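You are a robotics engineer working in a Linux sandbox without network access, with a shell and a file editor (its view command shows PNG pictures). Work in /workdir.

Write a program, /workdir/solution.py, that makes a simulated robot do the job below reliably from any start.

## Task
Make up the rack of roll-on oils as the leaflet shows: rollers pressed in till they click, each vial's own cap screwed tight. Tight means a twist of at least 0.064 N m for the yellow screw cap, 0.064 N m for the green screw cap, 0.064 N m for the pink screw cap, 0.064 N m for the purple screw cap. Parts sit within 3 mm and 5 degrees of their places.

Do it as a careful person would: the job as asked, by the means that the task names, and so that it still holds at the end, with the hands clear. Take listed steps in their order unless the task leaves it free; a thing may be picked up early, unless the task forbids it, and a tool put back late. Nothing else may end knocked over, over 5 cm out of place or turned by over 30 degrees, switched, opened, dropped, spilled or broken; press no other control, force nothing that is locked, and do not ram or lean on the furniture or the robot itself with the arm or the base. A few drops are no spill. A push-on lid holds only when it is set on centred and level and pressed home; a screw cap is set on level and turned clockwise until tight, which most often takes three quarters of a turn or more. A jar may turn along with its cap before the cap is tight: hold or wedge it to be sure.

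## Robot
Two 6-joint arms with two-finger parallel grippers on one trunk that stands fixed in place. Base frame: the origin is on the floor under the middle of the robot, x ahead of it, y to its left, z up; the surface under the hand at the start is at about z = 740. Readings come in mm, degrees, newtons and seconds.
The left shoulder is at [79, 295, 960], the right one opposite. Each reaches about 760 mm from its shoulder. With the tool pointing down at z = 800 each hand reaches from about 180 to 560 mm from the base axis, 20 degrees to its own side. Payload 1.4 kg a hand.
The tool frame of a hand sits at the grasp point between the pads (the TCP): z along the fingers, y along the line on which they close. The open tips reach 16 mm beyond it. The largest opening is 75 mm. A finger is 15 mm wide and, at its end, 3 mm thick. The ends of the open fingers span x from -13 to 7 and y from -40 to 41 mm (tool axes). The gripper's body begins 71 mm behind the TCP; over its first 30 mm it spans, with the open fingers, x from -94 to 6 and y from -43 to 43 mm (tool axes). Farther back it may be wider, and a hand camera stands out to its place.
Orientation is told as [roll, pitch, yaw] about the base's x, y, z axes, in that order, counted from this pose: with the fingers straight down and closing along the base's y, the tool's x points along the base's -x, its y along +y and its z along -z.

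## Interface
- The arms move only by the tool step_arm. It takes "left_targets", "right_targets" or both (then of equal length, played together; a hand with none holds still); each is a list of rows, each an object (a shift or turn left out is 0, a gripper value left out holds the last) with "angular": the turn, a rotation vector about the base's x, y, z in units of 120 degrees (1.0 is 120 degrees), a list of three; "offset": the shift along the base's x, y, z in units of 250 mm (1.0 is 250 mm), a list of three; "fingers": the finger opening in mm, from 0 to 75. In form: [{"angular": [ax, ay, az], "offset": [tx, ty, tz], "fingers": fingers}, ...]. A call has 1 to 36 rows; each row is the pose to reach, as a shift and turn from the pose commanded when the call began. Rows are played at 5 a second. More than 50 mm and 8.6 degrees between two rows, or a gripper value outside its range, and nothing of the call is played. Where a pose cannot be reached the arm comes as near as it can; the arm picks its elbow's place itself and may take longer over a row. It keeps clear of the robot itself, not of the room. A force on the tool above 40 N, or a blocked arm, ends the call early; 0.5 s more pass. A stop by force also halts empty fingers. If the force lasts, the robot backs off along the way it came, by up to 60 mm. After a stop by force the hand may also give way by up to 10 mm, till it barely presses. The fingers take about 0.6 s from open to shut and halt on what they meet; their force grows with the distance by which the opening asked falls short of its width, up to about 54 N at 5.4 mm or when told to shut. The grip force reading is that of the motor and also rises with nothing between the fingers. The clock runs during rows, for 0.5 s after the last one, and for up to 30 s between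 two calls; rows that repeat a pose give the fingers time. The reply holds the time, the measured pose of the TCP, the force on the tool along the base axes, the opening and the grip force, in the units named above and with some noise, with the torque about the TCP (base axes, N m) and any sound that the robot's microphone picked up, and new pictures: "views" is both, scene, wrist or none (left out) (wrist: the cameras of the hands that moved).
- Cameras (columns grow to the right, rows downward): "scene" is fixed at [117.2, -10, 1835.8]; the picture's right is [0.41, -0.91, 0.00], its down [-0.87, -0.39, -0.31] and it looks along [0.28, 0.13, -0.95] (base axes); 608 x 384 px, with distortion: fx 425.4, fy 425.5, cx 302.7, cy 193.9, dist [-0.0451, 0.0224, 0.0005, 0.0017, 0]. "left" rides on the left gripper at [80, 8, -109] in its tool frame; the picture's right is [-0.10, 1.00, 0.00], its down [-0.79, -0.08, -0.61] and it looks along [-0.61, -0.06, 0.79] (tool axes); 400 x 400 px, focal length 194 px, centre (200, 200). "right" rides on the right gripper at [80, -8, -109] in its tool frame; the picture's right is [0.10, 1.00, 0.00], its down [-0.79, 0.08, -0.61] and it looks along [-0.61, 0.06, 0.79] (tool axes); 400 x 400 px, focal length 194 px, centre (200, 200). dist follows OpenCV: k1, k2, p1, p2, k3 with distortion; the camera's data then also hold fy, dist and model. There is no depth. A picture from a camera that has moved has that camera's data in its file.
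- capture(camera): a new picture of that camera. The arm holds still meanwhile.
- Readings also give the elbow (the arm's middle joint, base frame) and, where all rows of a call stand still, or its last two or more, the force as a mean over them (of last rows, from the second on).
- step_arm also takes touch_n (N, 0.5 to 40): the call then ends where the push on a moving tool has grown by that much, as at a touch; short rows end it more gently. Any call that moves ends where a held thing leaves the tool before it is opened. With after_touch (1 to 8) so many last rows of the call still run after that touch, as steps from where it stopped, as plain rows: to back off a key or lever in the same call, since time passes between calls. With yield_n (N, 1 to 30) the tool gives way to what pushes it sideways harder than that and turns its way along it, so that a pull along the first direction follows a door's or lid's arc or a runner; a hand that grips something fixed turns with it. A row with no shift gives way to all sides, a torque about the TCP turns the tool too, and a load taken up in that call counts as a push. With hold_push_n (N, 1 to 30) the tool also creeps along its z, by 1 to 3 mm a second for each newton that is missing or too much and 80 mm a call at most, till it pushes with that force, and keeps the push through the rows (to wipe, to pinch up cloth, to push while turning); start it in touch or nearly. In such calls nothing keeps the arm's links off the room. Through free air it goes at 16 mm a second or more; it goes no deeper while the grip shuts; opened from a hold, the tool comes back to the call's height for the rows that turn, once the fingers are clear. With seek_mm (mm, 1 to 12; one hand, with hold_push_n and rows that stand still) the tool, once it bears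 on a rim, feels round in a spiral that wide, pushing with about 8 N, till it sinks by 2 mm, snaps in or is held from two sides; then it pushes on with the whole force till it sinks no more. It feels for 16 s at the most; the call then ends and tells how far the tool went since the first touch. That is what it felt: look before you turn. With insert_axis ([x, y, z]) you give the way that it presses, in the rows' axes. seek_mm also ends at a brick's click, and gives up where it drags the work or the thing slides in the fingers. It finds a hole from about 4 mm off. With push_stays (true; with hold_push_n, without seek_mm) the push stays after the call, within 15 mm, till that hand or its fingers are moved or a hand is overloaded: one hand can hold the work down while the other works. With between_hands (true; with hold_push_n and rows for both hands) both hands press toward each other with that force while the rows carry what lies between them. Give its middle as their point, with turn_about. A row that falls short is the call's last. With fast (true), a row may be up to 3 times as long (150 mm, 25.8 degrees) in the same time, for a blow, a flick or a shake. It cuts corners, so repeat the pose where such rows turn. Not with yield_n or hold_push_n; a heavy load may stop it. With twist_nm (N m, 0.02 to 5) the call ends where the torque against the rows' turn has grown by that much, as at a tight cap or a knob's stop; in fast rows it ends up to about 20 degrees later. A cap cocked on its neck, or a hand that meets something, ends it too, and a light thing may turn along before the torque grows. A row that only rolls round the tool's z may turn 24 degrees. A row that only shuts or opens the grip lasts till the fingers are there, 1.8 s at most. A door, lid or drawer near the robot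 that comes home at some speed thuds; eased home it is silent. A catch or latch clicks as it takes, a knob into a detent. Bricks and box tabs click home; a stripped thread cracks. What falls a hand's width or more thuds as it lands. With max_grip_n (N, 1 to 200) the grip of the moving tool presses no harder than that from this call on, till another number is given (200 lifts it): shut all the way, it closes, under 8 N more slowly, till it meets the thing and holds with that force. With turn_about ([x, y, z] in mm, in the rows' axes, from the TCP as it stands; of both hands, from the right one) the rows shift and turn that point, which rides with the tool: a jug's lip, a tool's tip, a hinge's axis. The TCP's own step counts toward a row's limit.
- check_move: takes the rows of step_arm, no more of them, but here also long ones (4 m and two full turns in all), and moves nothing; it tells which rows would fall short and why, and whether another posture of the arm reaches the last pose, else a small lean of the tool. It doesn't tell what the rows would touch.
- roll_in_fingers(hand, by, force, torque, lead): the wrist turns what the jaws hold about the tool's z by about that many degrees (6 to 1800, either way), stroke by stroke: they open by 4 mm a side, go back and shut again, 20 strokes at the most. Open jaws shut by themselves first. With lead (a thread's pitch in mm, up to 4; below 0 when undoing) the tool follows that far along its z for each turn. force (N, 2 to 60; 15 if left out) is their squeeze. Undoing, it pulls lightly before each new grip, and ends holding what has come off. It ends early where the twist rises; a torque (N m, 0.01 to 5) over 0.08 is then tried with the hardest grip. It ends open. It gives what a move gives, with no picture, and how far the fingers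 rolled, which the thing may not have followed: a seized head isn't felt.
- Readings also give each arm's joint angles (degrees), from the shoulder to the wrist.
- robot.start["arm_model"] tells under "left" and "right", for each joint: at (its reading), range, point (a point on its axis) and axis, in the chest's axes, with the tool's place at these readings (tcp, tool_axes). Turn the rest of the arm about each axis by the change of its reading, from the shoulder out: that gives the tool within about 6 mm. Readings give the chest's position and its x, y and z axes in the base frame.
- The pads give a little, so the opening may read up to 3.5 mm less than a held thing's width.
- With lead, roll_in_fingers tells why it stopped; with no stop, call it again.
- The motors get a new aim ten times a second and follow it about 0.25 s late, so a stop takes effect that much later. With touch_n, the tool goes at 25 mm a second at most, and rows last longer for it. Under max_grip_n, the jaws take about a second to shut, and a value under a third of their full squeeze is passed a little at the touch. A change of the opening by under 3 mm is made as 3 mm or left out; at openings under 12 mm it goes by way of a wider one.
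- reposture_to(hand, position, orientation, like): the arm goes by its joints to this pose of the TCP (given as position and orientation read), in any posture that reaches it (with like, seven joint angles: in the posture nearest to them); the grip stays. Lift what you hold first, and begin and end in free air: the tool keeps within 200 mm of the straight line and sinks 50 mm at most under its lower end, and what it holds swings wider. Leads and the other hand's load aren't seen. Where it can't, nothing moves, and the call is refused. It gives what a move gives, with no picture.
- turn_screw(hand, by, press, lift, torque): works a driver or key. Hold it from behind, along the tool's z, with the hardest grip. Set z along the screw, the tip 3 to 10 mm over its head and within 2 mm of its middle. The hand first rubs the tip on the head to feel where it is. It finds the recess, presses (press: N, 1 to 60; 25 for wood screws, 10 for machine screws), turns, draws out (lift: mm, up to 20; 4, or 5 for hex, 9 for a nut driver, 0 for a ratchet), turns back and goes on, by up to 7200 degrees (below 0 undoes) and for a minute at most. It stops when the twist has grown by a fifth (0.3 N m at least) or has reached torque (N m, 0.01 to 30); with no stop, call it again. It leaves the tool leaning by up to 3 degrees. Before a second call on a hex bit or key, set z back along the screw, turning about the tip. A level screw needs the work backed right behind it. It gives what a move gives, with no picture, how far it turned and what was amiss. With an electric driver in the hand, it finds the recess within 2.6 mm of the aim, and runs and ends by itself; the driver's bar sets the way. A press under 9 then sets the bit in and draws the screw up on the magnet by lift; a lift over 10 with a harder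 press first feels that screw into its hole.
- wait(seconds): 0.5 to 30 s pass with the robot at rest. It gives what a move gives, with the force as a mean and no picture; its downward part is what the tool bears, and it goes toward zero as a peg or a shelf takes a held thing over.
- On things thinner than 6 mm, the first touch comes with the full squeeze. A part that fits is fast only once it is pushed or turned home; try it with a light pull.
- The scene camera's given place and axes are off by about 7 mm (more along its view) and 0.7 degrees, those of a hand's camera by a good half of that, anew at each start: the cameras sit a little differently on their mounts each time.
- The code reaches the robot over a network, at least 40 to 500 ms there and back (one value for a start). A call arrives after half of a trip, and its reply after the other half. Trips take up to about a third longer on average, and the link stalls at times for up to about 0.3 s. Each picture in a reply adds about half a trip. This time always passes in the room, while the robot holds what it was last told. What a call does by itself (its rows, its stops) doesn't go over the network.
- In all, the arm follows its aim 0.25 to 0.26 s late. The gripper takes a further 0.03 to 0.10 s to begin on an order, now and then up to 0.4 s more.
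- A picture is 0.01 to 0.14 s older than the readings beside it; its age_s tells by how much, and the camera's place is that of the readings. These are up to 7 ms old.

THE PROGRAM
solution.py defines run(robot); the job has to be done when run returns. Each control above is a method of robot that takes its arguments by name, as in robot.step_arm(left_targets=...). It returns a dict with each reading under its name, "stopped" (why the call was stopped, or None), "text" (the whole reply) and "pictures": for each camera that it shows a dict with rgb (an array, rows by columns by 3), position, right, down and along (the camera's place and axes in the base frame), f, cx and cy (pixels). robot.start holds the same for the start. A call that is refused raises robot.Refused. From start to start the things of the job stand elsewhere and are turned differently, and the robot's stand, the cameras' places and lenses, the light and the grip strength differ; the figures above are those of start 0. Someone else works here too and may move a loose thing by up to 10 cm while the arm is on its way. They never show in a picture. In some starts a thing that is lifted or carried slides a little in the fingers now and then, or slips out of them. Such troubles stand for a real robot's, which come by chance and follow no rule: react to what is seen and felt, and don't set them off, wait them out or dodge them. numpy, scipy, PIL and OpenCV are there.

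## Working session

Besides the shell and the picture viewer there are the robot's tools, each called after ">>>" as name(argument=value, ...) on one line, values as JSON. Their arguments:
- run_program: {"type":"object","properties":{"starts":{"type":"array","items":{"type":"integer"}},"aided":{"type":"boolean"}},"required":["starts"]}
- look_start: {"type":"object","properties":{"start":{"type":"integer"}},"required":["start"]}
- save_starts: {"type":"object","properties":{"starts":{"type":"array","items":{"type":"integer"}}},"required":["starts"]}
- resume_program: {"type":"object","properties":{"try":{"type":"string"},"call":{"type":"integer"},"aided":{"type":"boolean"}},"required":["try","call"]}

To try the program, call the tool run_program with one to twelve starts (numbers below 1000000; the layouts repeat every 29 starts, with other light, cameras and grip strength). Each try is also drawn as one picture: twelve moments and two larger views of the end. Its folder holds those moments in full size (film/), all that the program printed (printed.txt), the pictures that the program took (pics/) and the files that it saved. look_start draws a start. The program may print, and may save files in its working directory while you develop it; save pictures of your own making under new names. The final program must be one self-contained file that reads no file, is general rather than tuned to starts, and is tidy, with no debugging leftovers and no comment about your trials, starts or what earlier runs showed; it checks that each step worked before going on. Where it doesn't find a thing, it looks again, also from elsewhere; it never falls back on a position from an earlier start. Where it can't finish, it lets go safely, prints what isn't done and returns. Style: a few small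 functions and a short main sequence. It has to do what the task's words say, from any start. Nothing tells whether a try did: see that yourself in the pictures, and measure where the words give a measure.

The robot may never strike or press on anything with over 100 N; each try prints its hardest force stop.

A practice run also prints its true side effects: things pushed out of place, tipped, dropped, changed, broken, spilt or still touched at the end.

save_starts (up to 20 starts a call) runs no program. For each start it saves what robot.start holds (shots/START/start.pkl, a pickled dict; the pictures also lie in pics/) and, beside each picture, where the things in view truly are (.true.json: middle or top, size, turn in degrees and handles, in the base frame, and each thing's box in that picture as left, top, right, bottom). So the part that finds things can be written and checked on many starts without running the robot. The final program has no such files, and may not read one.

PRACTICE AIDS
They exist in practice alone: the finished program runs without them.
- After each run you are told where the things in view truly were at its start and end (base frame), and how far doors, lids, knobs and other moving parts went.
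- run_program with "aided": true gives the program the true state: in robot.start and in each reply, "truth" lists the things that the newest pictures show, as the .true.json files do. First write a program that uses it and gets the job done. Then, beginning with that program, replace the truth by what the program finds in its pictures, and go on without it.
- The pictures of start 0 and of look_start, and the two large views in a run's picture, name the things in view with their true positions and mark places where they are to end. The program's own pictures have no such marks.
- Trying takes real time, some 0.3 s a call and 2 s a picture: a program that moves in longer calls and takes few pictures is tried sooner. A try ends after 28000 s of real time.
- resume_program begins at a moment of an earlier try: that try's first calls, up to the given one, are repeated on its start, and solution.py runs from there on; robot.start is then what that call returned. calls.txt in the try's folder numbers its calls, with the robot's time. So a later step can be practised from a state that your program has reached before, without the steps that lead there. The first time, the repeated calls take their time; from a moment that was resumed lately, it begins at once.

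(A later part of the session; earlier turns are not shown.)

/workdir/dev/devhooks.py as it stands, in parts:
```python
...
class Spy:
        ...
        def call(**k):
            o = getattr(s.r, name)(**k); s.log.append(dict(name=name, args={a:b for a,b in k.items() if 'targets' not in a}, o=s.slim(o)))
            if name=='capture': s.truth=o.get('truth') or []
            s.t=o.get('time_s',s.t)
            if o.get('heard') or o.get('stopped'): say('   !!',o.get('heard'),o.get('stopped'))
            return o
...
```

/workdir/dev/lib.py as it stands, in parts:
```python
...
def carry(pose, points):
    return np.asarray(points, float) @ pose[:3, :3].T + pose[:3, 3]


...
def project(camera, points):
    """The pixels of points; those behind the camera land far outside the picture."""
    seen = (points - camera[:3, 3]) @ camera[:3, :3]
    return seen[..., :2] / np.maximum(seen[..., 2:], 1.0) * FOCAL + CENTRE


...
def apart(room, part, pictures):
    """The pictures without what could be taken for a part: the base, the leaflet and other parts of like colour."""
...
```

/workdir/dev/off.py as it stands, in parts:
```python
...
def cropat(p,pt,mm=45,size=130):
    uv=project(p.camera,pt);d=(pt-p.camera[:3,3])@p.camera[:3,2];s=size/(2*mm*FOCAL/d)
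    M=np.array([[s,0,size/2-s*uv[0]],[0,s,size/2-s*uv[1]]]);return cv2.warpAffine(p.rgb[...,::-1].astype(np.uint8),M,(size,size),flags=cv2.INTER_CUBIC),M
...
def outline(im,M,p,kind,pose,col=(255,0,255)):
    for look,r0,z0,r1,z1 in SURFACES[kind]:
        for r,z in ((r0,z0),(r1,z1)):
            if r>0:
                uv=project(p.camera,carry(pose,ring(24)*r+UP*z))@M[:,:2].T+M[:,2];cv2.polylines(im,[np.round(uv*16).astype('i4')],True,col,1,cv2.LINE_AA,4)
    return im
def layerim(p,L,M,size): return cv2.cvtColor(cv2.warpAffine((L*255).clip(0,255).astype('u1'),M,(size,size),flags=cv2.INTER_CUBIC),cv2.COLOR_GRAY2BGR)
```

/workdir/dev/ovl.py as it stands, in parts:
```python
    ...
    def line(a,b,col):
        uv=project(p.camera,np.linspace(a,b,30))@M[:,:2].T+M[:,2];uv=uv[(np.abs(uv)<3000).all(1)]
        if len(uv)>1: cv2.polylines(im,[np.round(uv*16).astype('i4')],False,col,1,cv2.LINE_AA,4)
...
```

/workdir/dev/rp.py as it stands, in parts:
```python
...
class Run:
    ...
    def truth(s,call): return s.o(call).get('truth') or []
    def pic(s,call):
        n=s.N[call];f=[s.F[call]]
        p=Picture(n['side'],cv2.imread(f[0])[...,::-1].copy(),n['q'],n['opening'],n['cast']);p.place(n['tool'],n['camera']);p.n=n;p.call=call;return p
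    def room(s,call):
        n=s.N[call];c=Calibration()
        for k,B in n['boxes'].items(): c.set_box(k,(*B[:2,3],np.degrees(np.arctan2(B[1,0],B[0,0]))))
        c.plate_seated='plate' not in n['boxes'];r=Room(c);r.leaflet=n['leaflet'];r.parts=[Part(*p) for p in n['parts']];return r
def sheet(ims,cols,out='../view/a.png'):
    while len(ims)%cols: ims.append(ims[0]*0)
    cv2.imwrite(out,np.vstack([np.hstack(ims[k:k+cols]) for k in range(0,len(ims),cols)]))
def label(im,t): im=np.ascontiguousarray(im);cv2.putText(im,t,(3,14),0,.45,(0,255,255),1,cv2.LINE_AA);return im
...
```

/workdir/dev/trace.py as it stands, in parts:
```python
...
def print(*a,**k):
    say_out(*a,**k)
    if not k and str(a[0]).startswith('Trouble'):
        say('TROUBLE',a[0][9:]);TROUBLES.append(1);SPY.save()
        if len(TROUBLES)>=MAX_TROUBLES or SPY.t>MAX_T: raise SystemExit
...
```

>>> run_program(starts=[0,1,2,3,4,5,7,22,24,27], aided=true)

```text
start 0: the program ran to its end; ended at 1106 s after 497 calls; force stops 0; side effects: none; picture: runs/024_start0/film.png
truly, at the start (base frame, mm): bamboo base middle [445.0, 180.0, 763.0], turned -90.0 degrees; hole plate middle [545.0, 190.0, 756.0], turned -90.0 degrees; yellow oil vial middle [449.0, 343.0, 786.0], turned 5.0 degrees; green oil vial middle [436.0, 510.0, 786.0], turned 180.0 degrees; pink oil vial middle [560.0, 422.0, 786.0], turned -50.0 degrees; purple oil vial middle [345.0, 548.0, 754.0], turned -92.0 degrees; roller insert middle [614.0, 27.0, 760.0], turned 141.0 degrees; yellow screw cap middle [652.0, -51.0, 753.0], turned -89.0 degrees; roller insert middle [621.0, 168.0, 760.0], turned -127.0 degrees; green screw cap middle [349.0, 7.0, 753.0], turned 92.0 degrees; roller insert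 middle [614.0, -113.0, 760.0], turned -22.0 degrees; pink screw cap middle [506.0, -123.0, 763.0], turned 4.0 degrees; roller insert middle [656.0, -164.0, 748.0], turned 71.0 degrees; purple screw cap middle [319.0, -41.0, 754.0], turned 16.0 degrees; oil board middle [505.0, 180.0, 744.0], turned -90.0 degrees; roller block middle [560.0, -48.0, 755.0], turned -90.0 degrees
truly, at the end (base frame, mm): bamboo base middle [445.0, 180.0, 763.0], turned -90.0 degrees; hole plate middle [445.0, 180.0, 778.0], turned -90.0 degrees; yellow oil vial middle [445.0, 264.0, 792.0], turned -17.0 degrees; green oil vial middle [446.0, 208.0, 792.0], turned 135.0 degrees; pink oil vial middle [445.0, 153.0, 792.0], turned -80.0 degrees; purple oil vial middle [444.0, 95.0, 792.0], turned 89.0 degrees; roller insert middle [446.0, 208.0, 832.0], turned -174.0 degrees; yellow screw cap middle [652.0, -51.0, 753.0], turned -89.0 degrees; roller insert middle [445.0, 153.0, 832.0], turned -111.0 degrees; green screw cap middle [363.0, 85.0, 753.0], turned 140.0 degrees; roller insert middle [445.0, 264.0, 832.0], turned 47.0 degrees; pink screw cap middle [506.0, -123.0, 763.0], turned 4.0 degrees; roller insert middle [444.0, 95.0, 832.0], turned 163.0 degrees; purple screw cap middle [319.0, -41.0, 754.0], turned 16.0 degrees; roller block middle [560.0, -48.0, 755.0], turned -90.0 degrees; oil leaflet middle [783.0, 59.0, 873.0], turned -97.0 degrees
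Trouble: the yellow vial does not reach the floor of the base.
Trouble: the roller is no longer where it was.
Trouble: the roller is no longer where it was.
Trouble: the yellow cap is no longer where it was.
Trouble: the yellow cap is no longer where it was.
calls 497 t 1105 cpu 143 MB 251

start 1: the program ran to its end; ended at 1631 s after 693 calls; force stops 0; side effects: oil board is still touched; picture: runs/024_start1/film.png
truly, at the start (base frame, mm): bamboo base middle [445.0, 30.0, 763.0], turned -90.0 degrees; hole plate middle [569.0, 37.0, 756.0], turned 91.0 degrees; yellow oil vial middle [409.0, 338.0, 786.0], turned 146.0 degrees; green oil vial middle [429.0, 266.0, 786.0], turned 86.0 degrees; pink oil vial middle [498.0, 257.0, 786.0], turned -155.0 degrees; purple oil vial middle [457.0, 184.0, 786.0], turned -178.0 degrees; roller insert middle [566.0, 177.0, 760.0], turned 138.0 degrees; yellow screw cap middle [657.0, -264.0, 753.0], turned -80.0 degrees; roller insert middle [646.0, 35.0, 751.0], turned -116.0 degrees; green screw cap middle [348.0, -157.0, 753.0], turned 101.0 degrees; roller insert middle [509.0, -146.0, 760.0], turned 33.0 degrees; pink screw cap middle [353.0, 164.0, 753.0], turned -96.0 degrees; roller insert middle [503.0, -282.0, 760.0], turned -168.0 degrees; purple screw cap middle [373.0, -331.0, 753.0], turned 143.0 degrees; oil board middle [505.0, 30.0, 744.0], turned -90.0 degrees; roller block middle [560.0, -198.0, 755.0], turned -90.0 degrees
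truly, at the end (base frame, mm): bamboo base middle [447.0, 31.0, 763.0], turned -91.0 degrees; hole plate middle [446.0, 32.0, 778.0], turned 89.0 degrees; yellow oil vial middle [446.0, 117.0, 792.0], turned -65.0 degrees; green oil vial middle [447.0, 59.0, 792.0], turned 63.0 degrees; pink oil vial middle [447.0, 4.0, 792.0], turned 174.0 degrees; purple oil vial middle [446.0, -51.0, 792.0], turned -179.0 degrees; roller insert middle [447.0, 4.0, 832.0], turned 114.0 degrees; yellow screw cap middle [446.0, 117.0, 833.0], turned 141.0 degrees; roller insert middle [446.0, -51.0, 832.0], turned -123.0 degrees; green screw cap middle [321.0, -100.0, 753.0], turned 49.0 degrees; roller insert middle [447.0, 59.0, 832.0], turned 54.0 degrees; pink screw cap middle [353.0, 164.0, 753.0], turned -96.0 degrees; purple screw cap middle [373.0, -331.0, 753.0], turned 143.0 degrees; oil board middle [505.0, 30.0, 744.0], turned -90.0 degrees; roller block middle [560.0, -198.0, 755.0], turned -90.0 degrees
Trouble: it stays unclear how the yellow cap lies.
Trouble: it stays unclear how the yellow cap lies.
Trouble: the yellow cap does not stand up.
Trouble: it stays unclear how the yellow cap lies.
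Trouble: the fingers met something on their way to the green cap.
calls 693 t 1631 cpu 201 MB 246

start 2: the program ran to its end; ended at 1707 s after 632 calls; force stops 0; side effects: none; picture: runs/024_start2/film.png
truly, at the start (base frame, mm): bamboo base middle [445.0, 80.0, 763.0], turned -90.0 degrees; hole plate middle [545.0, 90.0, 756.0], turned -90.0 degrees; yellow oil vial middle [457.0, 285.0, 786.0], turned -123.0 degrees; green oil vial middle [397.0, 307.0, 786.0], turned -122.0 degrees; pink oil vial middle [619.0, 328.0, 786.0], turned -16.0 degrees; purple oil vial middle [390.0, 359.0, 786.0], turned 102.0 degrees; roller insert middle [612.0, 43.0, 760.0], turned 67.0 degrees; yellow screw cap middle [460.0, -177.0, 763.0], turned 11.0 degrees; roller insert middle [648.0, -70.0, 751.0], turned -179.0 degrees; green screw cap middle [659.0, -231.0, 753.0], turned -86.0 degrees; roller insert middle [479.0, -119.0, 760.0], turned -173.0 degrees; pink screw cap middle [506.0, -231.0, 763.0], turned -34.0 degrees; roller insert middle [640.0, -146.0, 748.0], turned 75.0 degrees; purple screw cap middle [302.0, -128.0, 754.0], turned 56.0 degrees; oil board middle [505.0, 80.0, 744.0], turned -90.0 degrees; roller block middle [560.0, -148.0, 755.0], turned -90.0 degrees
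truly, at the end (base frame, mm): bamboo base middle [447.0, 82.0, 763.0], turned -91.0 degrees; hole plate middle [446.0, 82.0, 778.0], turned -91.0 degrees; yellow oil vial middle [447.0, 167.0, 792.0], turned 11.0 degrees; green oil vial middle [446.0, 111.0, 792.0], turned -3.0 degrees; pink oil vial middle [446.0, 55.0, 792.0], turned 124.0 degrees; purple oil vial middle [444.0, 0.0, 792.0], turned -147.0 degrees; yellow screw cap middle [447.0, 167.0, 833.0], turned 48.0 degrees; green screw cap middle [446.0, 111.0, 833.0], turned -36.0 degrees; pink screw cap middle [446.0, 55.0, 833.0], turned -20.0 degrees; purple screw cap middle [444.0, 0.0, 833.0], turned 53.0 degrees
The rack is made up.
calls 632 t 1706 cpu 121 MB 228

start 3: the program ran to its end; ended at 1478 s after 661 calls; force stops 0; side effects: none; picture: runs/024_start3/film.png
truly, at the start (base frame, mm): bamboo base middle [441.0, 169.0, 763.0], turned 100.0 degrees; hole plate middle [545.0, 190.0, 756.0], turned -90.0 degrees; yellow oil vial middle [342.0, 391.0, 754.0], turned -89.0 degrees; green oil vial middle [456.0, 518.0, 786.0], turned 36.0 degrees; pink oil vial middle [604.0, 452.0, 786.0], turned -60.0 degrees; purple oil vial middle [339.0, 287.0, 754.0], turned 95.0 degrees; roller insert middle [668.0, -8.0, 748.0], turned 37.0 degrees; yellow screw cap middle [652.0, -159.0, 753.0], turned 76.0 degrees; roller insert middle [602.0, 203.0, 760.0], turned 161.0 degrees; green screw cap middle [490.0, 5.0, 763.0], turned -90.0 degrees; roller insert middle [488.0, -128.0, 760.0], turned -176.0 degrees; pink screw cap middle [413.0, 0.0, 763.0], turned -135.0 degrees; roller insert middle [634.0, -97.0, 751.0], turned 94.0 degrees; purple screw cap middle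 [380.0, -205.0, 754.0], turned 33.0 degrees; oil board middle [505.0, 180.0, 744.0], turned -90.0 degrees
truly, at the end (base frame, mm): bamboo base middle [442.0, 171.0, 763.0], turned 100.0 degrees; hole plate middle [442.0, 171.0, 778.0], turned -80.0 degrees; yellow oil vial middle [456.0, 89.0, 792.0], turned -44.0 degrees; green oil vial middle [446.0, 144.0, 792.0], turned -180.0 degrees; pink oil vial middle [436.0, 199.0, 792.0], turned 69.0 degrees; purple oil vial middle [428.0, 254.0, 792.0], turned -28.0 degrees; roller insert middle [428.0, 254.0, 832.0], turned 96.0 degrees; yellow screw cap middle [456.0, 89.0, 833.0], turned 167.0 degrees; green screw cap middle [446.0, 144.0, 833.0], turned -72.0 degrees; pink screw cap middle [436.0, 199.0, 833.0], turned -133.0 degrees; purple screw cap middle [380.0, -205.0, 754.0], turned 33.0 degrees; roller block middle [560.0, -48.0, 755.0], turned -90.0 degrees; oil board middle [505.0, 180.0, 744.0], turned -90.0 degrees
Trouble: the roller is no longer where it was.
Trouble: the base is no longer where it was.
Trouble: the roller is no longer where it was.
Trouble: the roller is no longer where it was.
Trouble: it stays unclear how the purple cap lies.
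calls 661 t 1478 cpu 150 MB 247

start 4: the program ran to its end; ended at 1165 s after 530 calls; force stops 0; side effects: none; picture: runs/024_start4/film.png
truly, at the start (base frame, mm): bamboo base middle [452.0, 197.0, 763.0], turned 103.0 degrees; hole plate middle [584.0, 273.0, 756.0], turned -86.0 degrees; yellow oil vial middle [339.0, 457.0, 754.0], turned 90.0 degrees; green oil vial middle [436.0, 378.0, 786.0], turned 12.0 degrees; pink oil vial middle [532.0, 548.0, 777.0], turned -10.0 degrees; purple oil vial middle [419.0, 515.0, 786.0], turned 175.0 degrees; roller insert middle [514.0, 10.0, 758.0], turned -137.0 degrees; yellow screw cap middle [521.0, -192.0, 753.0], turned -166.0 degrees; roller insert middle [606.0, -18.0, 760.0], turned 81.0 degrees; green screw cap middle [465.0, -111.0, 763.0], turned 10.0 degrees; roller insert middle [651.0, -47.0, 748.0], turned -113.0 degrees; pink screw cap middle [505.0, -64.0, 763.0], turned -47.0 degrees; roller insert middle [461.0, -43.0, 760.0], turned -81.0 degrees; purple screw cap middle [333.0, -23.0, 754.0], turned -145.0 degrees; oil board middle [505.0, 180.0, 744.0], turned -90.0 degrees
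truly, at the end (base frame, mm): bamboo base middle [453.0, 198.0, 763.0], turned 103.0 degrees; hole plate middle [452.0, 198.0, 778.0], turned -77.0 degrees; yellow oil vial middle [470.0, 116.0, 792.0], turned 46.0 degrees; green oil vial middle [457.0, 171.0, 792.0], turned -5.0 degrees; pink oil vial middle [445.0, 226.0, 792.0], turned -50.0 degrees; purple oil vial middle [434.0, 280.0, 792.0], turned 144.0 degrees; roller insert middle [457.0, 171.0, 832.0], turned 144.0 degrees; yellow screw cap middle [521.0, -192.0, 753.0], turned -166.0 degrees; roller insert middle [445.0, 226.0, 832.0], turned 132.0 degrees; green screw cap middle [465.0, -111.0, 763.0], turned 10.0 degrees; roller insert middle [323.0, 61.0, 751.0], turned 118.0 degrees; pink screw cap middle [505.0, -64.0, 763.0], turned -47.0 degrees; roller insert middle [470.0, 116.0, 832.0], turned -69.0 degrees; purple screw cap middle [333.0, -23.0, 754.0], turned -145.0 degrees
Trouble: the roller is no longer where it was.
Trouble: the fingers did not close on the roller.
Trouble: the fingers did not close on the roller.
Trouble: the roller is no longer where it was.
Trouble: it stays unclear how the roller lies.
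calls 530 t 1165 cpu 201 MB 334

start 5: the program ran to its end; ended at 1299 s after 610 calls; force stops 0; side effects: none; picture: runs/024_start5/film.png
truly, at the start (base frame, mm): bamboo base middle [445.0, -20.0, 763.0], turned -90.0 degrees; hole plate middle [545.0, -10.0, 756.0], turned -90.0 degrees; yellow oil vial middle [479.0, 193.0, 786.0], turned -89.0 degrees; green oil vial middle [400.0, 194.0, 786.0], turned -77.0 degrees; pink oil vial middle [554.0, 255.0, 786.0], turned 4.0 degrees; purple oil vial middle [340.0, -32.0, 754.0], turned -90.0 degrees; roller insert middle [644.0, -145.0, 751.0], turned 65.0 degrees; yellow screw cap middle [465.0, -288.0, 763.0], turned 43.0 degrees; roller insert middle [610.0, -114.0, 760.0], turned 89.0 degrees; green screw cap middle [386.0, -196.0, 763.0], turned 113.0 degrees; roller insert middle [591.0, -313.0, 760.0], turned 56.0 degrees; pink screw cap middle [442.0, -195.0, 763.0], turned 38.0 degrees; roller insert middle [516.0, -199.0, 760.0], turned 78.0 degrees; purple screw cap middle [444.0, -342.0, 763.0], turned 60.0 degrees; oil board middle [505.0, -20.0, 744.0], turned -90.0 degrees
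truly, at the end (base frame, mm): bamboo base middle [446.0, -20.0, 763.0], turned -91.0 degrees; hole plate middle [446.0, -20.0, 778.0], turned -91.0 degrees; yellow oil vial middle [448.0, 65.0, 792.0], turned 80.0 degrees; green oil vial middle [446.0, 9.0, 792.0], turned 54.0 degrees; pink oil vial middle [444.0, -47.0, 792.0], turned 122.0 degrees; purple oil vial middle [444.0, -104.0, 792.0], turned 95.0 degrees; yellow screw cap middle [448.0, 65.0, 833.0], turned 93.0 degrees; roller insert middle [446.0, 9.0, 832.0], turned -112.0 degrees
Trouble: the fingers met something on their way to the purple vial.
Trouble: the fingers met something on their way to the purple vial.
Trouble: the roller does not click into the yellow vial.
The rack is made up.
calls 610 t 1299 cpu 110 MB 244

start 7: the program ran to its end; ended at 809 s after 388 calls; force stops 0; side effects: none; picture: runs/024_start7/film.png
truly, at the start (base frame, mm): bamboo base middle [499.0, 82.0, 763.0], turned -91.0 degrees; hole plate middle [599.0, 90.0, 756.0], turned -91.0 degrees; yellow oil vial middle [452.0, 378.0, 786.0], turned 143.0 degrees; green oil vial middle [451.0, 311.0, 786.0], turned 105.0 degrees; pink oil vial middle [678.0, 384.0, 786.0], turned -91.0 degrees; purple oil vial middle [446.0, 255.0, 786.0], turned -144.0 degrees; roller insert middle [664.0, 11.0, 760.0], turned 155.0 degrees; yellow screw cap middle [530.0, -148.0, 763.0], turned -26.0 degrees; roller insert middle [692.0, 125.0, 748.0], turned -48.0 degrees; green screw cap middle [668.0, -207.0, 763.0], turned 111.0 degrees; roller insert middle [545.0, -92.0, 760.0], turned -108.0 degrees; pink screw cap middle [539.0, -239.0, 763.0], turned -57.0 degrees; roller insert middle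 [487.0, -69.0, 760.0], turned -127.0 degrees; purple screw cap middle [452.0, -208.0, 763.0], turned 58.0 degrees; oil board middle [559.0, 81.0, 744.0], turned -91.0 degrees
truly, at the end (base frame, mm): bamboo base middle [500.0, 82.0, 763.0], turned -91.0 degrees; hole plate middle [500.0, 82.0, 778.0], turned -91.0 degrees; yellow oil vial middle [502.0, 167.0, 792.0], turned 112.0 degrees; green oil vial middle [501.0, 111.0, 792.0], turned 82.0 degrees; pink oil vial middle [499.0, 55.0, 792.0], turned -137.0 degrees; purple oil vial middle [498.0, -2.0, 792.0], turned 177.0 degrees; roller insert middle [499.0, 55.0, 832.0], turned -176.0 degrees; yellow screw cap middle [530.0, -148.0, 763.0], turned -26.0 degrees; roller insert middle [692.0, 125.0, 748.0], turned -48.0 degrees; green screw cap middle [668.0, -207.0, 763.0], turned 111.0 degrees; roller insert middle [501.0, 111.0, 832.0], turned -94.0 degrees; pink screw cap middle [539.0, -239.0, 763.0], turned -57.0 degrees; roller insert middle [502.0, 167.0, 832.0], turned -143.0 degrees; purple screw cap middle [452.0, -208.0, 763.0], turned 58.0 degrees; oil leaflet middle [816.0, 5.0, 873.0], turned -92.0 degrees; oil board middle [559.0, 81.0, 744.0], turned -91.0 degrees
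Trouble: the roller is no longer where it was.
Trouble: the roller is no longer where it was.
Trouble: the roller is no longer where it was.
Trouble: the roller is no longer where it was.
Trouble: the roller is no longer where it was.
calls 388 t 809 cpu 113 MB 244

start 22: the program ran to its end; ended at 1176 s after 519 calls; force stops 0; side effects: none; picture: runs/024_start22/film.png
truly, at the start (base frame, mm): bamboo base middle [445.0, 180.0, 763.0], turned -90.0 degrees; hole plate middle [545.0, 190.0, 756.0], turned -90.0 degrees; yellow oil vial middle [477.0, 361.0, 786.0], turned 75.0 degrees; green oil vial middle [413.0, 333.0, 786.0], turned -21.0 degrees; pink oil vial middle [613.0, 453.0, 786.0], turned -141.0 degrees; purple oil vial middle [394.0, 401.0, 786.0], turned -53.0 degrees; roller insert middle [611.0, 187.0, 760.0], turned 1.0 degrees; yellow screw cap middle [498.0, -59.0, 763.0], turned -6.0 degrees; roller insert middle [648.0, 107.0, 751.0], turned -1.0 degrees; green screw cap middle [503.0, -154.0, 763.0], turned -9.0 degrees; roller insert middle [597.0, -52.0, 760.0], turned 51.0 degrees; pink screw cap middle [388.0, -5.0, 763.0], turned -5.0 degrees; roller insert middle [591.0, -126.0, 760.0], turned -92.0 degrees; purple screw cap middle [327.0, -54.0, 754.0], turned -176.0 degrees; oil board middle [505.0, 180.0, 744.0], turned -90.0 degrees; roller block middle [560.0, -48.0, 755.0], turned -90.0 degrees
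truly, at the end (base frame, mm): bamboo base middle [446.0, 181.0, 763.0], turned -91.0 degrees; hole plate middle [445.0, 182.0, 778.0], turned -91.0 degrees; green oil vial middle [446.0, 211.0, 792.0], turned 108.0 degrees; pink oil vial middle [444.0, 154.0, 792.0], turned -17.0 degrees; purple oil vial middle [443.0, 99.0, 792.0], turned 57.0 degrees; green screw cap middle [446.0, 211.0, 833.0], turned 40.0 degrees; pink screw cap middle [444.0, 154.0, 833.0], turned -8.0 degrees; purple screw cap middle [443.0, 99.0, 833.0], turned -177.0 degrees
The rack is made up.
calls 519 t 1176 cpu 71 MB 226

start 24: the program ran to its end; ended at 1662 s after 705 calls; force stops 0; side effects: none; picture: runs/024_start24/film.png
truly, at the start (base frame, mm): bamboo base middle [495.0, 30.0, 763.0], turned -90.0 degrees; hole plate middle [631.0, 18.0, 756.0], turned -104.0 degrees; yellow oil vial middle [502.0, 343.0, 786.0], turned -55.0 degrees; green oil vial middle [522.0, 194.0, 786.0], turned 123.0 degrees; pink oil vial middle [716.0, 268.0, 772.0], turned -50.0 degrees; purple oil vial middle [438.0, 265.0, 786.0], turned -62.0 degrees; roller insert middle [647.0, -144.0, 760.0], turned 100.0 degrees; yellow screw cap middle [560.0, -189.0, 763.0], turned 120.0 degrees; roller insert middle [645.0, -186.0, 760.0], turned 60.0 degrees; green screw cap middle [661.0, -241.0, 763.0], turned -144.0 degrees; roller insert middle [525.0, -273.0, 760.0], turned 103.0 degrees; pink screw cap middle [564.0, -253.0, 763.0], turned 108.0 degrees; roller insert middle [556.0, -343.0, 748.0], turned -108.0 degrees; purple screw cap middle [395.0, -226.0, 754.0], turned -2.0 degrees
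truly, at the end (base frame, mm): bamboo base middle [496.0, 32.0, 763.0], turned -91.0 degrees; hole plate middle [497.0, 33.0, 778.0], turned -91.0 degrees; yellow oil vial middle [497.0, 117.0, 792.0], turned 70.0 degrees; green oil vial middle [496.0, 61.0, 792.0], turned -161.0 degrees; pink oil vial middle [496.0, 5.0, 792.0], turned -159.0 degrees; purple oil vial middle [496.0, -52.0, 792.0], turned 13.0 degrees; roller insert middle [496.0, -52.0, 832.0], turned -107.0 degrees; yellow screw cap middle [497.0, 117.0, 833.0], turned 159.0 degrees; green screw cap middle [496.0, 61.0, 833.0], turned 157.0 degrees; pink screw cap middle [496.0, 5.0, 833.0], turned 144.0 degrees; purple screw cap middle [496.0, -52.0, 833.0], turned -47.0 degrees
Trouble: the plate is no longer where it was.
Trouble: the pink vial is no longer where it was.
The rack is made up.
calls 705 t 1662 cpu 142 MB 244

start 27: the program ran to its end; ended at 1055 s after 435 calls; force stops 0; side effects: none; picture: runs/024_start27/film.png
truly, at the start (base frame, mm): bamboo base middle [495.0, 30.0, 763.0], turned -90.0 degrees; hole plate middle [595.0, 40.0, 756.0], turned -90.0 degrees; yellow oil vial middle [515.0, 280.0, 786.0], turned 75.0 degrees; green oil vial middle [465.0, 265.0, 786.0], turned 125.0 degrees; pink oil vial middle [597.0, 351.0, 786.0], turned -167.0 degrees; purple oil vial middle [460.0, 188.0, 786.0], turned 46.0 degrees; roller insert middle [698.0, -39.0, 751.0], turned 179.0 degrees; yellow screw cap middle [538.0, -167.0, 763.0], turned 99.0 degrees; roller insert middle [655.0, 51.0, 760.0], turned -175.0 degrees; green screw cap middle [475.0, -132.0, 763.0], turned 64.0 degrees; roller insert middle [424.0, -120.0, 748.0], turned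 -179.0 degrees; pink screw cap middle [661.0, -308.0, 763.0], turned -89.0 degrees; roller insert middle [507.0, -350.0, 748.0], turned -70.0 degrees; purple screw cap middle [444.0, -263.0, 763.0], turned 60.0 degrees
truly, at the end (base frame, mm): bamboo base middle [497.0, 32.0, 763.0], turned -90.0 degrees; hole plate middle [496.0, 31.0, 778.0], turned -90.0 degrees; yellow oil vial middle [496.0, 116.0, 792.0], turned 51.0 degrees; green oil vial middle [496.0, 60.0, 792.0], turned 95.0 degrees; pink oil vial middle [495.0, 4.0, 792.0], turned 140.0 degrees; purple oil vial middle [496.0, -52.0, 792.0], turned 8.0 degrees; roller insert middle [698.0, -39.0, 751.0], turned 179.0 degrees; yellow screw cap middle [538.0, -167.0, 763.0], turned 99.0 degrees; roller insert middle [495.0, 4.0, 832.0], turned -166.0 degrees; green screw cap middle [475.0, -132.0, 763.0], turned 64.0 degrees; roller insert middle [496.0, 116.0, 832.0], turned -79.0 degrees; pink screw cap middle [661.0, -308.0, 763.0], turned -89.0 degrees; roller insert middle [496.0, 60.0, 832.0], turned -175.0 degrees; purple screw cap middle [444.0, -263.0, 763.0], turned 60.0 degrees; oil board middle [555.0, 30.0, 744.0], turned -90.0 degrees; roller block middle [610.0, -198.0, 755.0], turned -90.0 degrees
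Trouble: it stays unclear how the roller lies.
Trouble: the roller is no longer where it was.
Trouble: the roller is no longer where it was.
Trouble: the roller is no longer where it was.
Trouble: the roller is no longer where it was.
calls 435 t 1055 cpu 164 MB 249
```

```bash
cd /workdir/dev; cat > tr.py <<'E'
import sys,glob
# tr.py RUN [n] : lines before each trouble ; tr.py RUN a b : call range
d=glob.glob(f'/workdir/runs/{sys.argv[1]}')[0];L=[l.rstrip()[:175] for l in open(d+'/trace.txt')]
if len(sys.argv)>3:
    for l in L:
        if int(sys.argv[2])<=int(l.split()[0])<=int(sys.argv[3]) and (len(sys.argv)>4 or '   ease' not in l): print(l[:4]+l[10:])
else:
    n=int(sys.argv[2]) if len(sys.argv)>2 else 4;keep=set()
    for k,l in enumerate(L):
        if 'TROUBLE' in l: keep|=set(range(k-n,k+1))
        if ' odd ' in l or 'missing' in l or '!!' in l and 'snap' not in l: keep.add(k)
    for k in sorted(keep): print(L[k][:4]+L[k][10:])
E
for s in 0 7 27; do echo == $s; python3 tr.py 024_start$s 3; done
```

```text
== 0
  69     ease [447.  262.8 843.9] off [-1.1  0.2 -1.2] [ 0.1  0.3 -0. ]
  70     ease [447.  262.8 826.9] off [-0.8 -0.3 -2.3] [ 0.1  0.3 -0.1]
  71     ease [447.  262.8 807.9] off [ 0.1  0.5 15.2] [-0.2 -0.5  0. ]
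  71 TROUBLE the yellow vial does not reach the floor of the base.
 334   locate roller [327.  78. 749.] T135 | true T90 err [ 0.6 -3.9  1.2] q 0.79
 334 plan roller right lean -90 cost 2  -> [328.  88. 748.] T90
 337   locate roller [327.  78. 749.] T135 | true T90 err [ 0.6 -3.9  1.2] q 0.12
 337 TROUBLE the roller is no longer where it was.
 374   odd roller [ 593. -548.  748.] T90 | true T90 err [ 266.5 -630.5    0.4]
 380   locate roller [ 581. -577.  748.] T90 | true T90 err [ 255.3 -659.5    0.4] q 1.16
 380 plan roller right lean -40 cost 2  -> [ 320. -120.  740.] T0
 382   locate roller [ 581. -577.  748.] T90 | true T90 err [ 255.3 -659.5    0.4] q -0.20
 382 TROUBLE the roller is no longer where it was.
 409   odd roller [324.  78. 749.] T135 | true T90 err [-2.1 -4.1  1.2]
 454   locate yellow cap [647. -54. 754.] T0 | true T90 err [-5.9 -1.2  1.5] q 0.47
 454 plan yellow cap right lean 40 cost 0  -> [320. 160. 740.] T0
 456   locate yellow cap [647. -54. 754.] T0 | true T90 err [-5.9 -1.2  1.5] q 0.16
 456 TROUBLE the yellow cap is no longer where it was.
 495   locate yellow cap [645. -57. 754.] T0 | true T90 err [-7.7 -4.   1.5] q 0.91
 495 plan yellow cap right lean 40 cost 0  -> [320. 160. 740.] T0
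 497   locate yellow cap [645. -57. 754.] T0 | true T90 err [-7.7 -4.   1.5] q 0.03
 497 TROUBLE the yellow cap is no longer where it was.
== 7
 244 STEP fit_roller purple
 244 plan roller left lean 46.25 cost 1 loose -> [380. -80. 748.] T0
 246   locate roller [694. 128. 748.] T90 | true T90 err [-0.2  0.4  0.4] q -0.51
 246 TROUBLE the roller is no longer where it was.
 282   rack ['vial! roller!', 'vial! roller!', 'vial! roller!', 'vial!']
 282 plan roller left lean 46.25 cost 1 loose -> [380. -80. 748.] T0
 285   locate roller [692. 128. 748.] T90 | true T90 err [-2.  -0.2  0.4] q -0.51
 285 TROUBLE the roller is no longer where it was.
 315   odd roller [686. 132. 757.] T90 | true T90 err [-8.2  4.6  9.4]
 315 plan roller left lean 50.0 cost 0 loose -> [320.   0. 748.] T0
 318   locate roller [686. 132. 757.] T90 | true T90 err [-8.2  4.6  9.4] q 0.94
 320   locate roller [686. 132. 757.] T90 | true T90 err [-8.2  4.6  9.4] q -1.00
 320 TROUBLE the roller is no longer where it was.
 350   odd roller [689. 126. 749.] T135 | true T90 err [-4.6 -2.   1.2]
 353   locate roller [693. 126. 748.] T90 | true T90 err [-1.4 -1.8  0.4] q 1.15
 353 plan roller left lean 47.5 cost 1 loose -> [380. -80. 748.] T0
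 355   locate roller [693. 126. 748.] T90 | true T90 err [-1.4 -1.8  0.4] q -0.66
 355 TROUBLE the roller is no longer where it was.
 385   rack ['vial! roller!', 'vial! roller!', 'vial! roller!', 'vial!']
 385 plan roller left lean 48.75 cost 1 loose -> [380. -80. 748.] T0
 388   locate roller [691. 127. 748.] T90 | true T90 err [-2.6 -1.2  0.4] q -0.63
 388 TROUBLE the roller is no longer where it was.
== 27
 143   locate roller [ 424. -122.  748.] T90 | true T90 err [-0.8 -1.2  0.4] q 0.98
 143 plan roller right lean 90 cost 2  -> [312.  -8. 748.] T90
 146   locate roller [ 425. -123.  751.] T0 | true T90 err [ 0.2 -2.4  3. ] q 0.83
 146 TROUBLE it stays unclear how the roller lies.
 183   odd roller [ 424. -121.  749.] T135 | true T90 err [-0.8 -0.   1.2]
 327 STEP fit_roller purple
 327 plan roller right lean 55.0 cost 3 loose -> [380.  80. 751.] T0
 330   locate roller [698. -41. 751.] T0 | true T0 err [-1.   1.4  0. ] q -0.30
 330 TROUBLE the roller is no longer where it was.
 367   rack ['vial! roller!', 'vial! roller!', 'vial! roller!', 'vial!']
 367 plan roller right lean 55.0 cost 3 loose -> [380.  80. 751.] T0
 369   locate roller [698. -41. 751.] T0 | true T0 err [-1.   1.6  0. ] q -0.27
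 369 TROUBLE the roller is no longer where it was.
 400   rack ['vial! roller!', 'vial! roller!', 'vial! roller!', 'vial!']
 400 plan roller right lean 55.0 cost 3 loose -> [380.  80. 751.] T0
 402   locate roller [698. -42. 751.] T0 | true T0 err [-0.8 -0.   0. ] q -0.28
 402 TROUBLE the roller is no longer where it was.
 433   rack ['vial! roller!', 'vial! roller!', 'vial! roller!', 'vial!']
 433 plan roller right lean 55.0 cost 1 loose -> [380.  80. 751.] T0
 435   locate roller [698. -42. 751.] T0 | true T0 err [-1.2  0.4  0. ] q -0.25
 435 TROUBLE the roller is no longer where it was.
```

```bash
cd /workdir/dev; cat > cv.py <<'E'
from rp import *
# cv.py RUN call.. : crops round the part nearest to the fingers, with the true place marked and the layer that locate sees
ims=[]
for a in sys.argv[1:]:
    if '_' in a: R=Run(a);continue
    c=int(a);p=R.pic(c);room=R.room(c);line=[l for l in open(R.dir+'/trace.txt') if int(l.split()[0])==c and 'locate' in l][0]
    at=np.array(line.split('[')[1].split(']')[0].split(),float);part=min([q for q in room.parts if q.pose is not None],key=lambda q:np.linalg.norm(q.middle-at))
    Q=apart(room,part,[p])[0];im,M=cropat(p,at,50,200);L=p.layers['oil' if part.kind=='vial' else part.colour]
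    T=[t for t in R.truth(c) if np.linalg.norm(carry(p.n['W'],t['centre'])-at)<40 and t['size'][0]<40]
    for t in T: cv2.circle(im,tuple((project(p.camera,carry(p.n['W'],t['centre']))@M[:,:2].T+M[:,2]).round().astype(int)),2,(0,0,255),-1)
    ims.append(np.hstack([label(cv2.resize(p.rgb[...,::-1],(200,200),interpolation=cv2.INTER_AREA),f'{R.dir.split("start")[1]}:{c}'),im,outline(layerim(p,L*(.3+.55*Q.free)+.15*Q.free,M,200),M,p,part.kind,part.pose)]))
sheet(ims,3 if len(ims)>4 else 2)
E
python3 cv.py 024_start0 334 337 380 454 456 497 024_start7 246 318 320 353 355 024_start27 330 143 146 435
```

```text
(no output)
```

View /workdir/view/a.png

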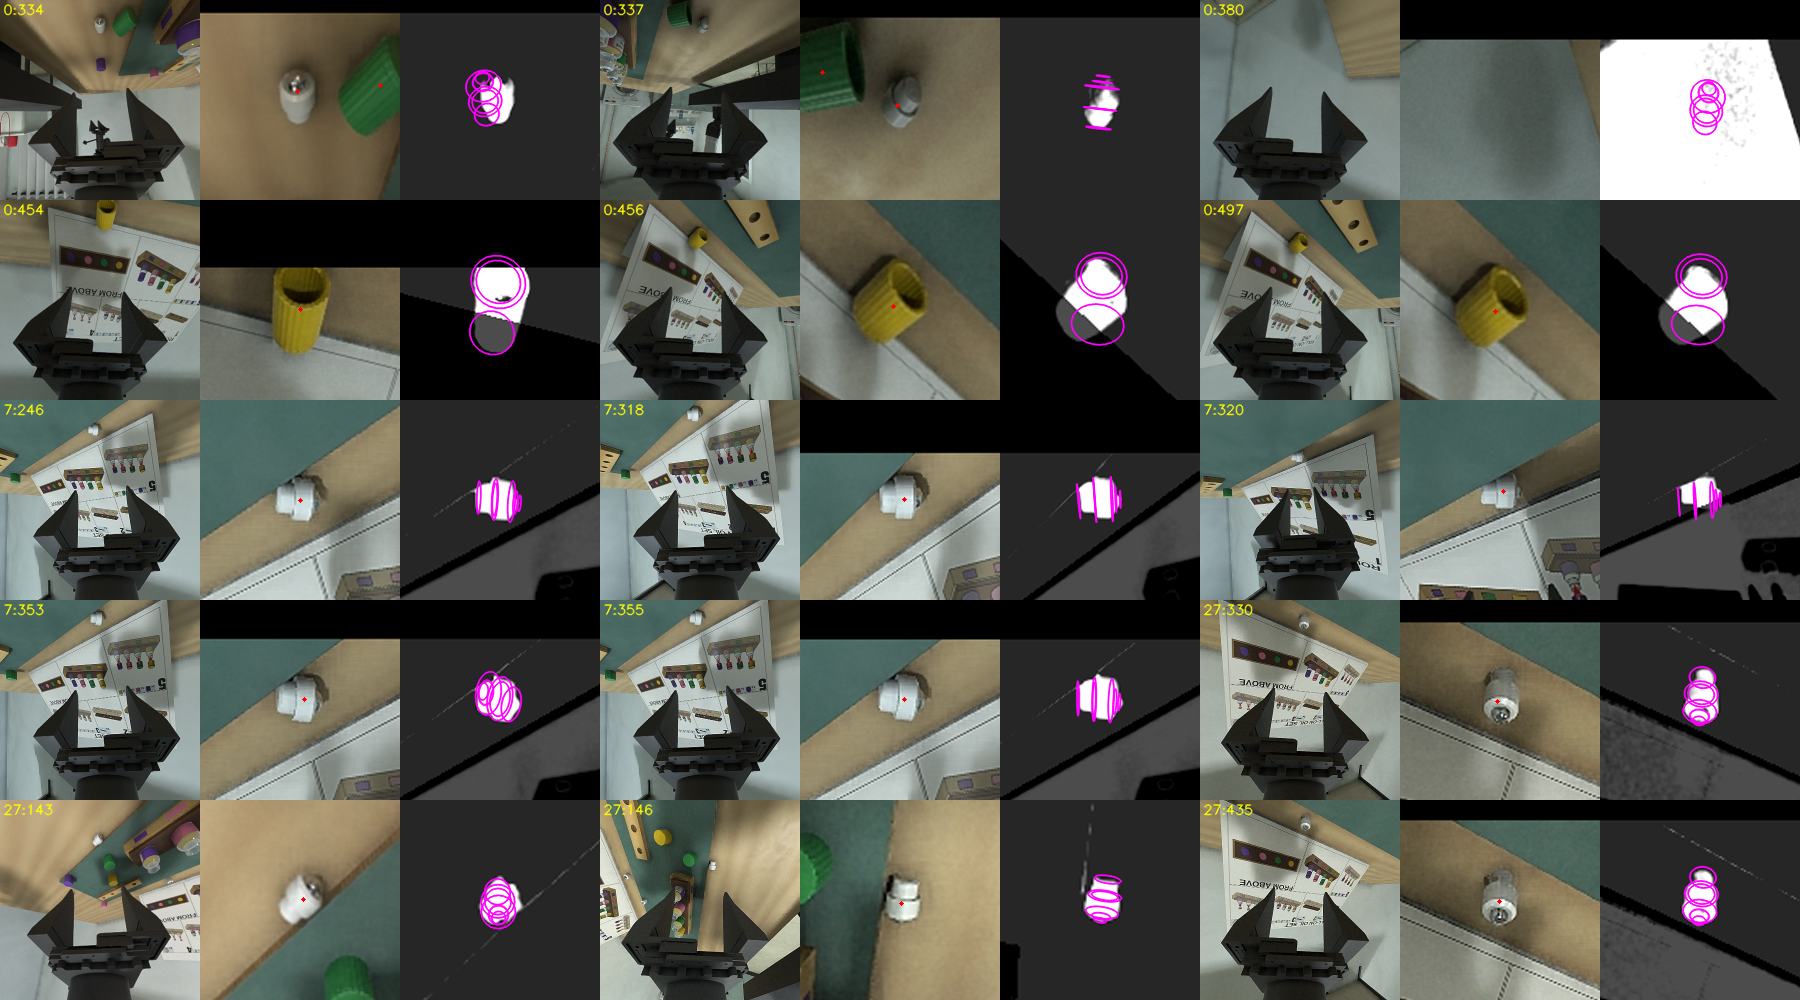

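```bash
cd /workdir/dev; for s in 3 4 5 24 2 22; do echo == $s; python3 tr.py 024_start$s 3; done
```

```text
== 3
  37   odd roller [671. -10. 749.] T135 | true T90 err [ 1.8 -1.3  1.2]
 246 STEP fit_roller purple
 246 plan roller left lean 51.25 cost 1 loose -> [ 320. -100.  749.] T0
 248   locate roller [671. -10. 749.] T135 | true T90 err [ 1.8 -1.3  1.2] q -0.46
 248 TROUBLE the roller is no longer where it was.
 284   rack ['vial! roller!', 'vial! roller!', 'vial! roller!', 'vial! roller']
 287   look base [10.  2.] err [209.5  52. ]
 289   look base [12.  2.] err [209.8  52. ]
 289 TROUBLE the base is no longer where it was.
 318   odd roller [669. -10. 749.] T135 | true T90 err [ 0.  -1.3  1.2]
 318 plan roller left lean 50.0 cost 0 loose -> [320.   0. 749.] T0
 321   locate roller [669. -10. 749.] T135 | true T90 err [ 0.  -1.3  1.2] q -0.60
 321 TROUBLE the roller is no longer where it was.
 360 plan roller left lean 50.0 cost 1 loose -> [320.   0. 748.] T0
 362   locate roller [671. -11. 748.] T90 | true T90 err [ 1.6 -2.7  0.4] q 0.79
 364   locate roller [671. -11. 748.] T90 | true T90 err [ 1.6 -2.7  0.4] q -1.00
 364 TROUBLE the roller is no longer where it was.
 656 plan purple cap left lean 30 cost 0  -> goal
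 659   locate purple cap [ 380. -208.  754.] T0 | true T0 err [-0.2 -4.3  0.5] q 1.03
 661   locate purple cap [ 380. -208.  753.] T90 | true T0 err [ 0.4 -5.1 -1. ] q 1.14
 661 TROUBLE it stays unclear how the purple cap lies.
== 4
 283   release roller [320.5 161.  748.1]
 285 plan roller left lean 10 cost 0  -> goal
 287   locate roller [321. 161. 759.] T1 | true T179 err [ -7.7 -33.5   8.1] q -0.92
 287 TROUBLE the roller is no longer where it was.
 323   odd roller [ 562. -542.  748.] T90 | true T0 err [  88.9 -659.5  -83.6]
 329   locate roller [ 557. -596.  748.] T90 | true T0 err [  83.5 -712.7  -83.6] q 0.97
 331     ease [ 556.6 -590.8  760.9] off [ 1.2 -1.   3.2] [ 0.  -0.4 -0. ]
 332   pick opening 0.0
 332 TROUBLE the fingers did not close on the roller.
 389   odd roller [ 663. -553.  748.] T90 | true T0 err [ 189.9 -670.1  -83.6]
 401   locate roller [ 604. -566.  748.] T90 | true T0 err [ 130.7 -682.9  -83.6] q 1.07
 403     ease [ 597.7 -563.3  760. ] off [-1.1  0.4 -0.7] [-0.   0.1 -0. ]
 404   pick opening 0.0
 404 TROUBLE the fingers did not close on the roller.
 437   odd roller [322. 194. 749.] T135 | true T179 err [-6.  -0.6 -1.8]
 484 plan roller left lean -45 cost 2  -> [320. 160. 740.] T0
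 486   locate roller [325.  59. 748.] T90 | true T180 err [-1.1 -3.1 -2.6] q 0.51
 488   locate roller [325.  59. 748.] T90 | true T180 err [-1.1 -3.1 -2.6] q 0.08
 488 TROUBLE the roller is no longer where it was.
 518   odd roller [ 617. -578.  748.] T90 | true T180 err [ 290.9 -640.8   -2.6]
 526 plan roller right lean -40 cost 2  -> [420. -20. 749.] T0
 528   locate roller [ 630. -560.  748.] T90 | true T180 err [ 303.7 -622.8   -2.6] q 1.00
 530   locate roller [ 620. -553.  749.] T135 | true T180 err [ 294.1 -615.6   -1.8] q 1.00
 530 TROUBLE it stays unclear how the roller lies.
== 5
 117   locate purple vial [337. -33. 754.] T90 | true T91 err [-2.7 -1.3  0.5] q 0.38
 119     ease [323.8 -32.6 758.8] off [ 1.3  0.9 48.7] [ 0.4 -0.  -0.7]
 119   pick opening 42.8
 119 TROUBLE the fingers met something on their way to the purple vial.
 160   locate purple vial [337. -33. 754.] T90 | true T91 err [-3.3 -0.9  0.5] q 0.34
 162     ease [323.2 -32.2 758.8] off [ 0.2 -0.8 39.4] [-0.4  0.3  0.2]
 162   pick opening 42.8
 162 TROUBLE the fingers met something on their way to the purple vial.
 235     press 15 off [-2.6  3.3 -5.4] F [ 3.  -1.  13.8]
 236     press 21 off [-2.1  5.3 -6.2] F [-1.2  0.7 19.5]
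 237     press 26 off [-3.8  5.9 -7.5] F [-0.2  0.1 23.1]
 240 TROUBLE the roller does not click into the yellow vial.
== 24
  37 plan plate left lean 40 cost 0  -> goal
  40   locate plate [633.  17. 756.] T0 | true T0 err [0.6 0.7 0. ] [61. 19.]
  42   locate plate [633.  17. 756.] T0 | true T0 err [ 46.  -78.6   0. ] [0. 0.]
  42 TROUBLE the plate is no longer where it was.
  78   odd roller [ 556. -345.  749.] T135 | true T90 err [ 1.3 -1.1  1.2]
 134 STEP rack_vial pink
 134 plan pink vial left lean 110 cost 1  -> [294.  26. 754.] T90
 136   locate pink vial [719. 266. 773.] T55 | true T55 err [-0.1  0.4  1.1] q -1.00
 136 TROUBLE the pink vial is no longer where it was.
== 2
== 22
```

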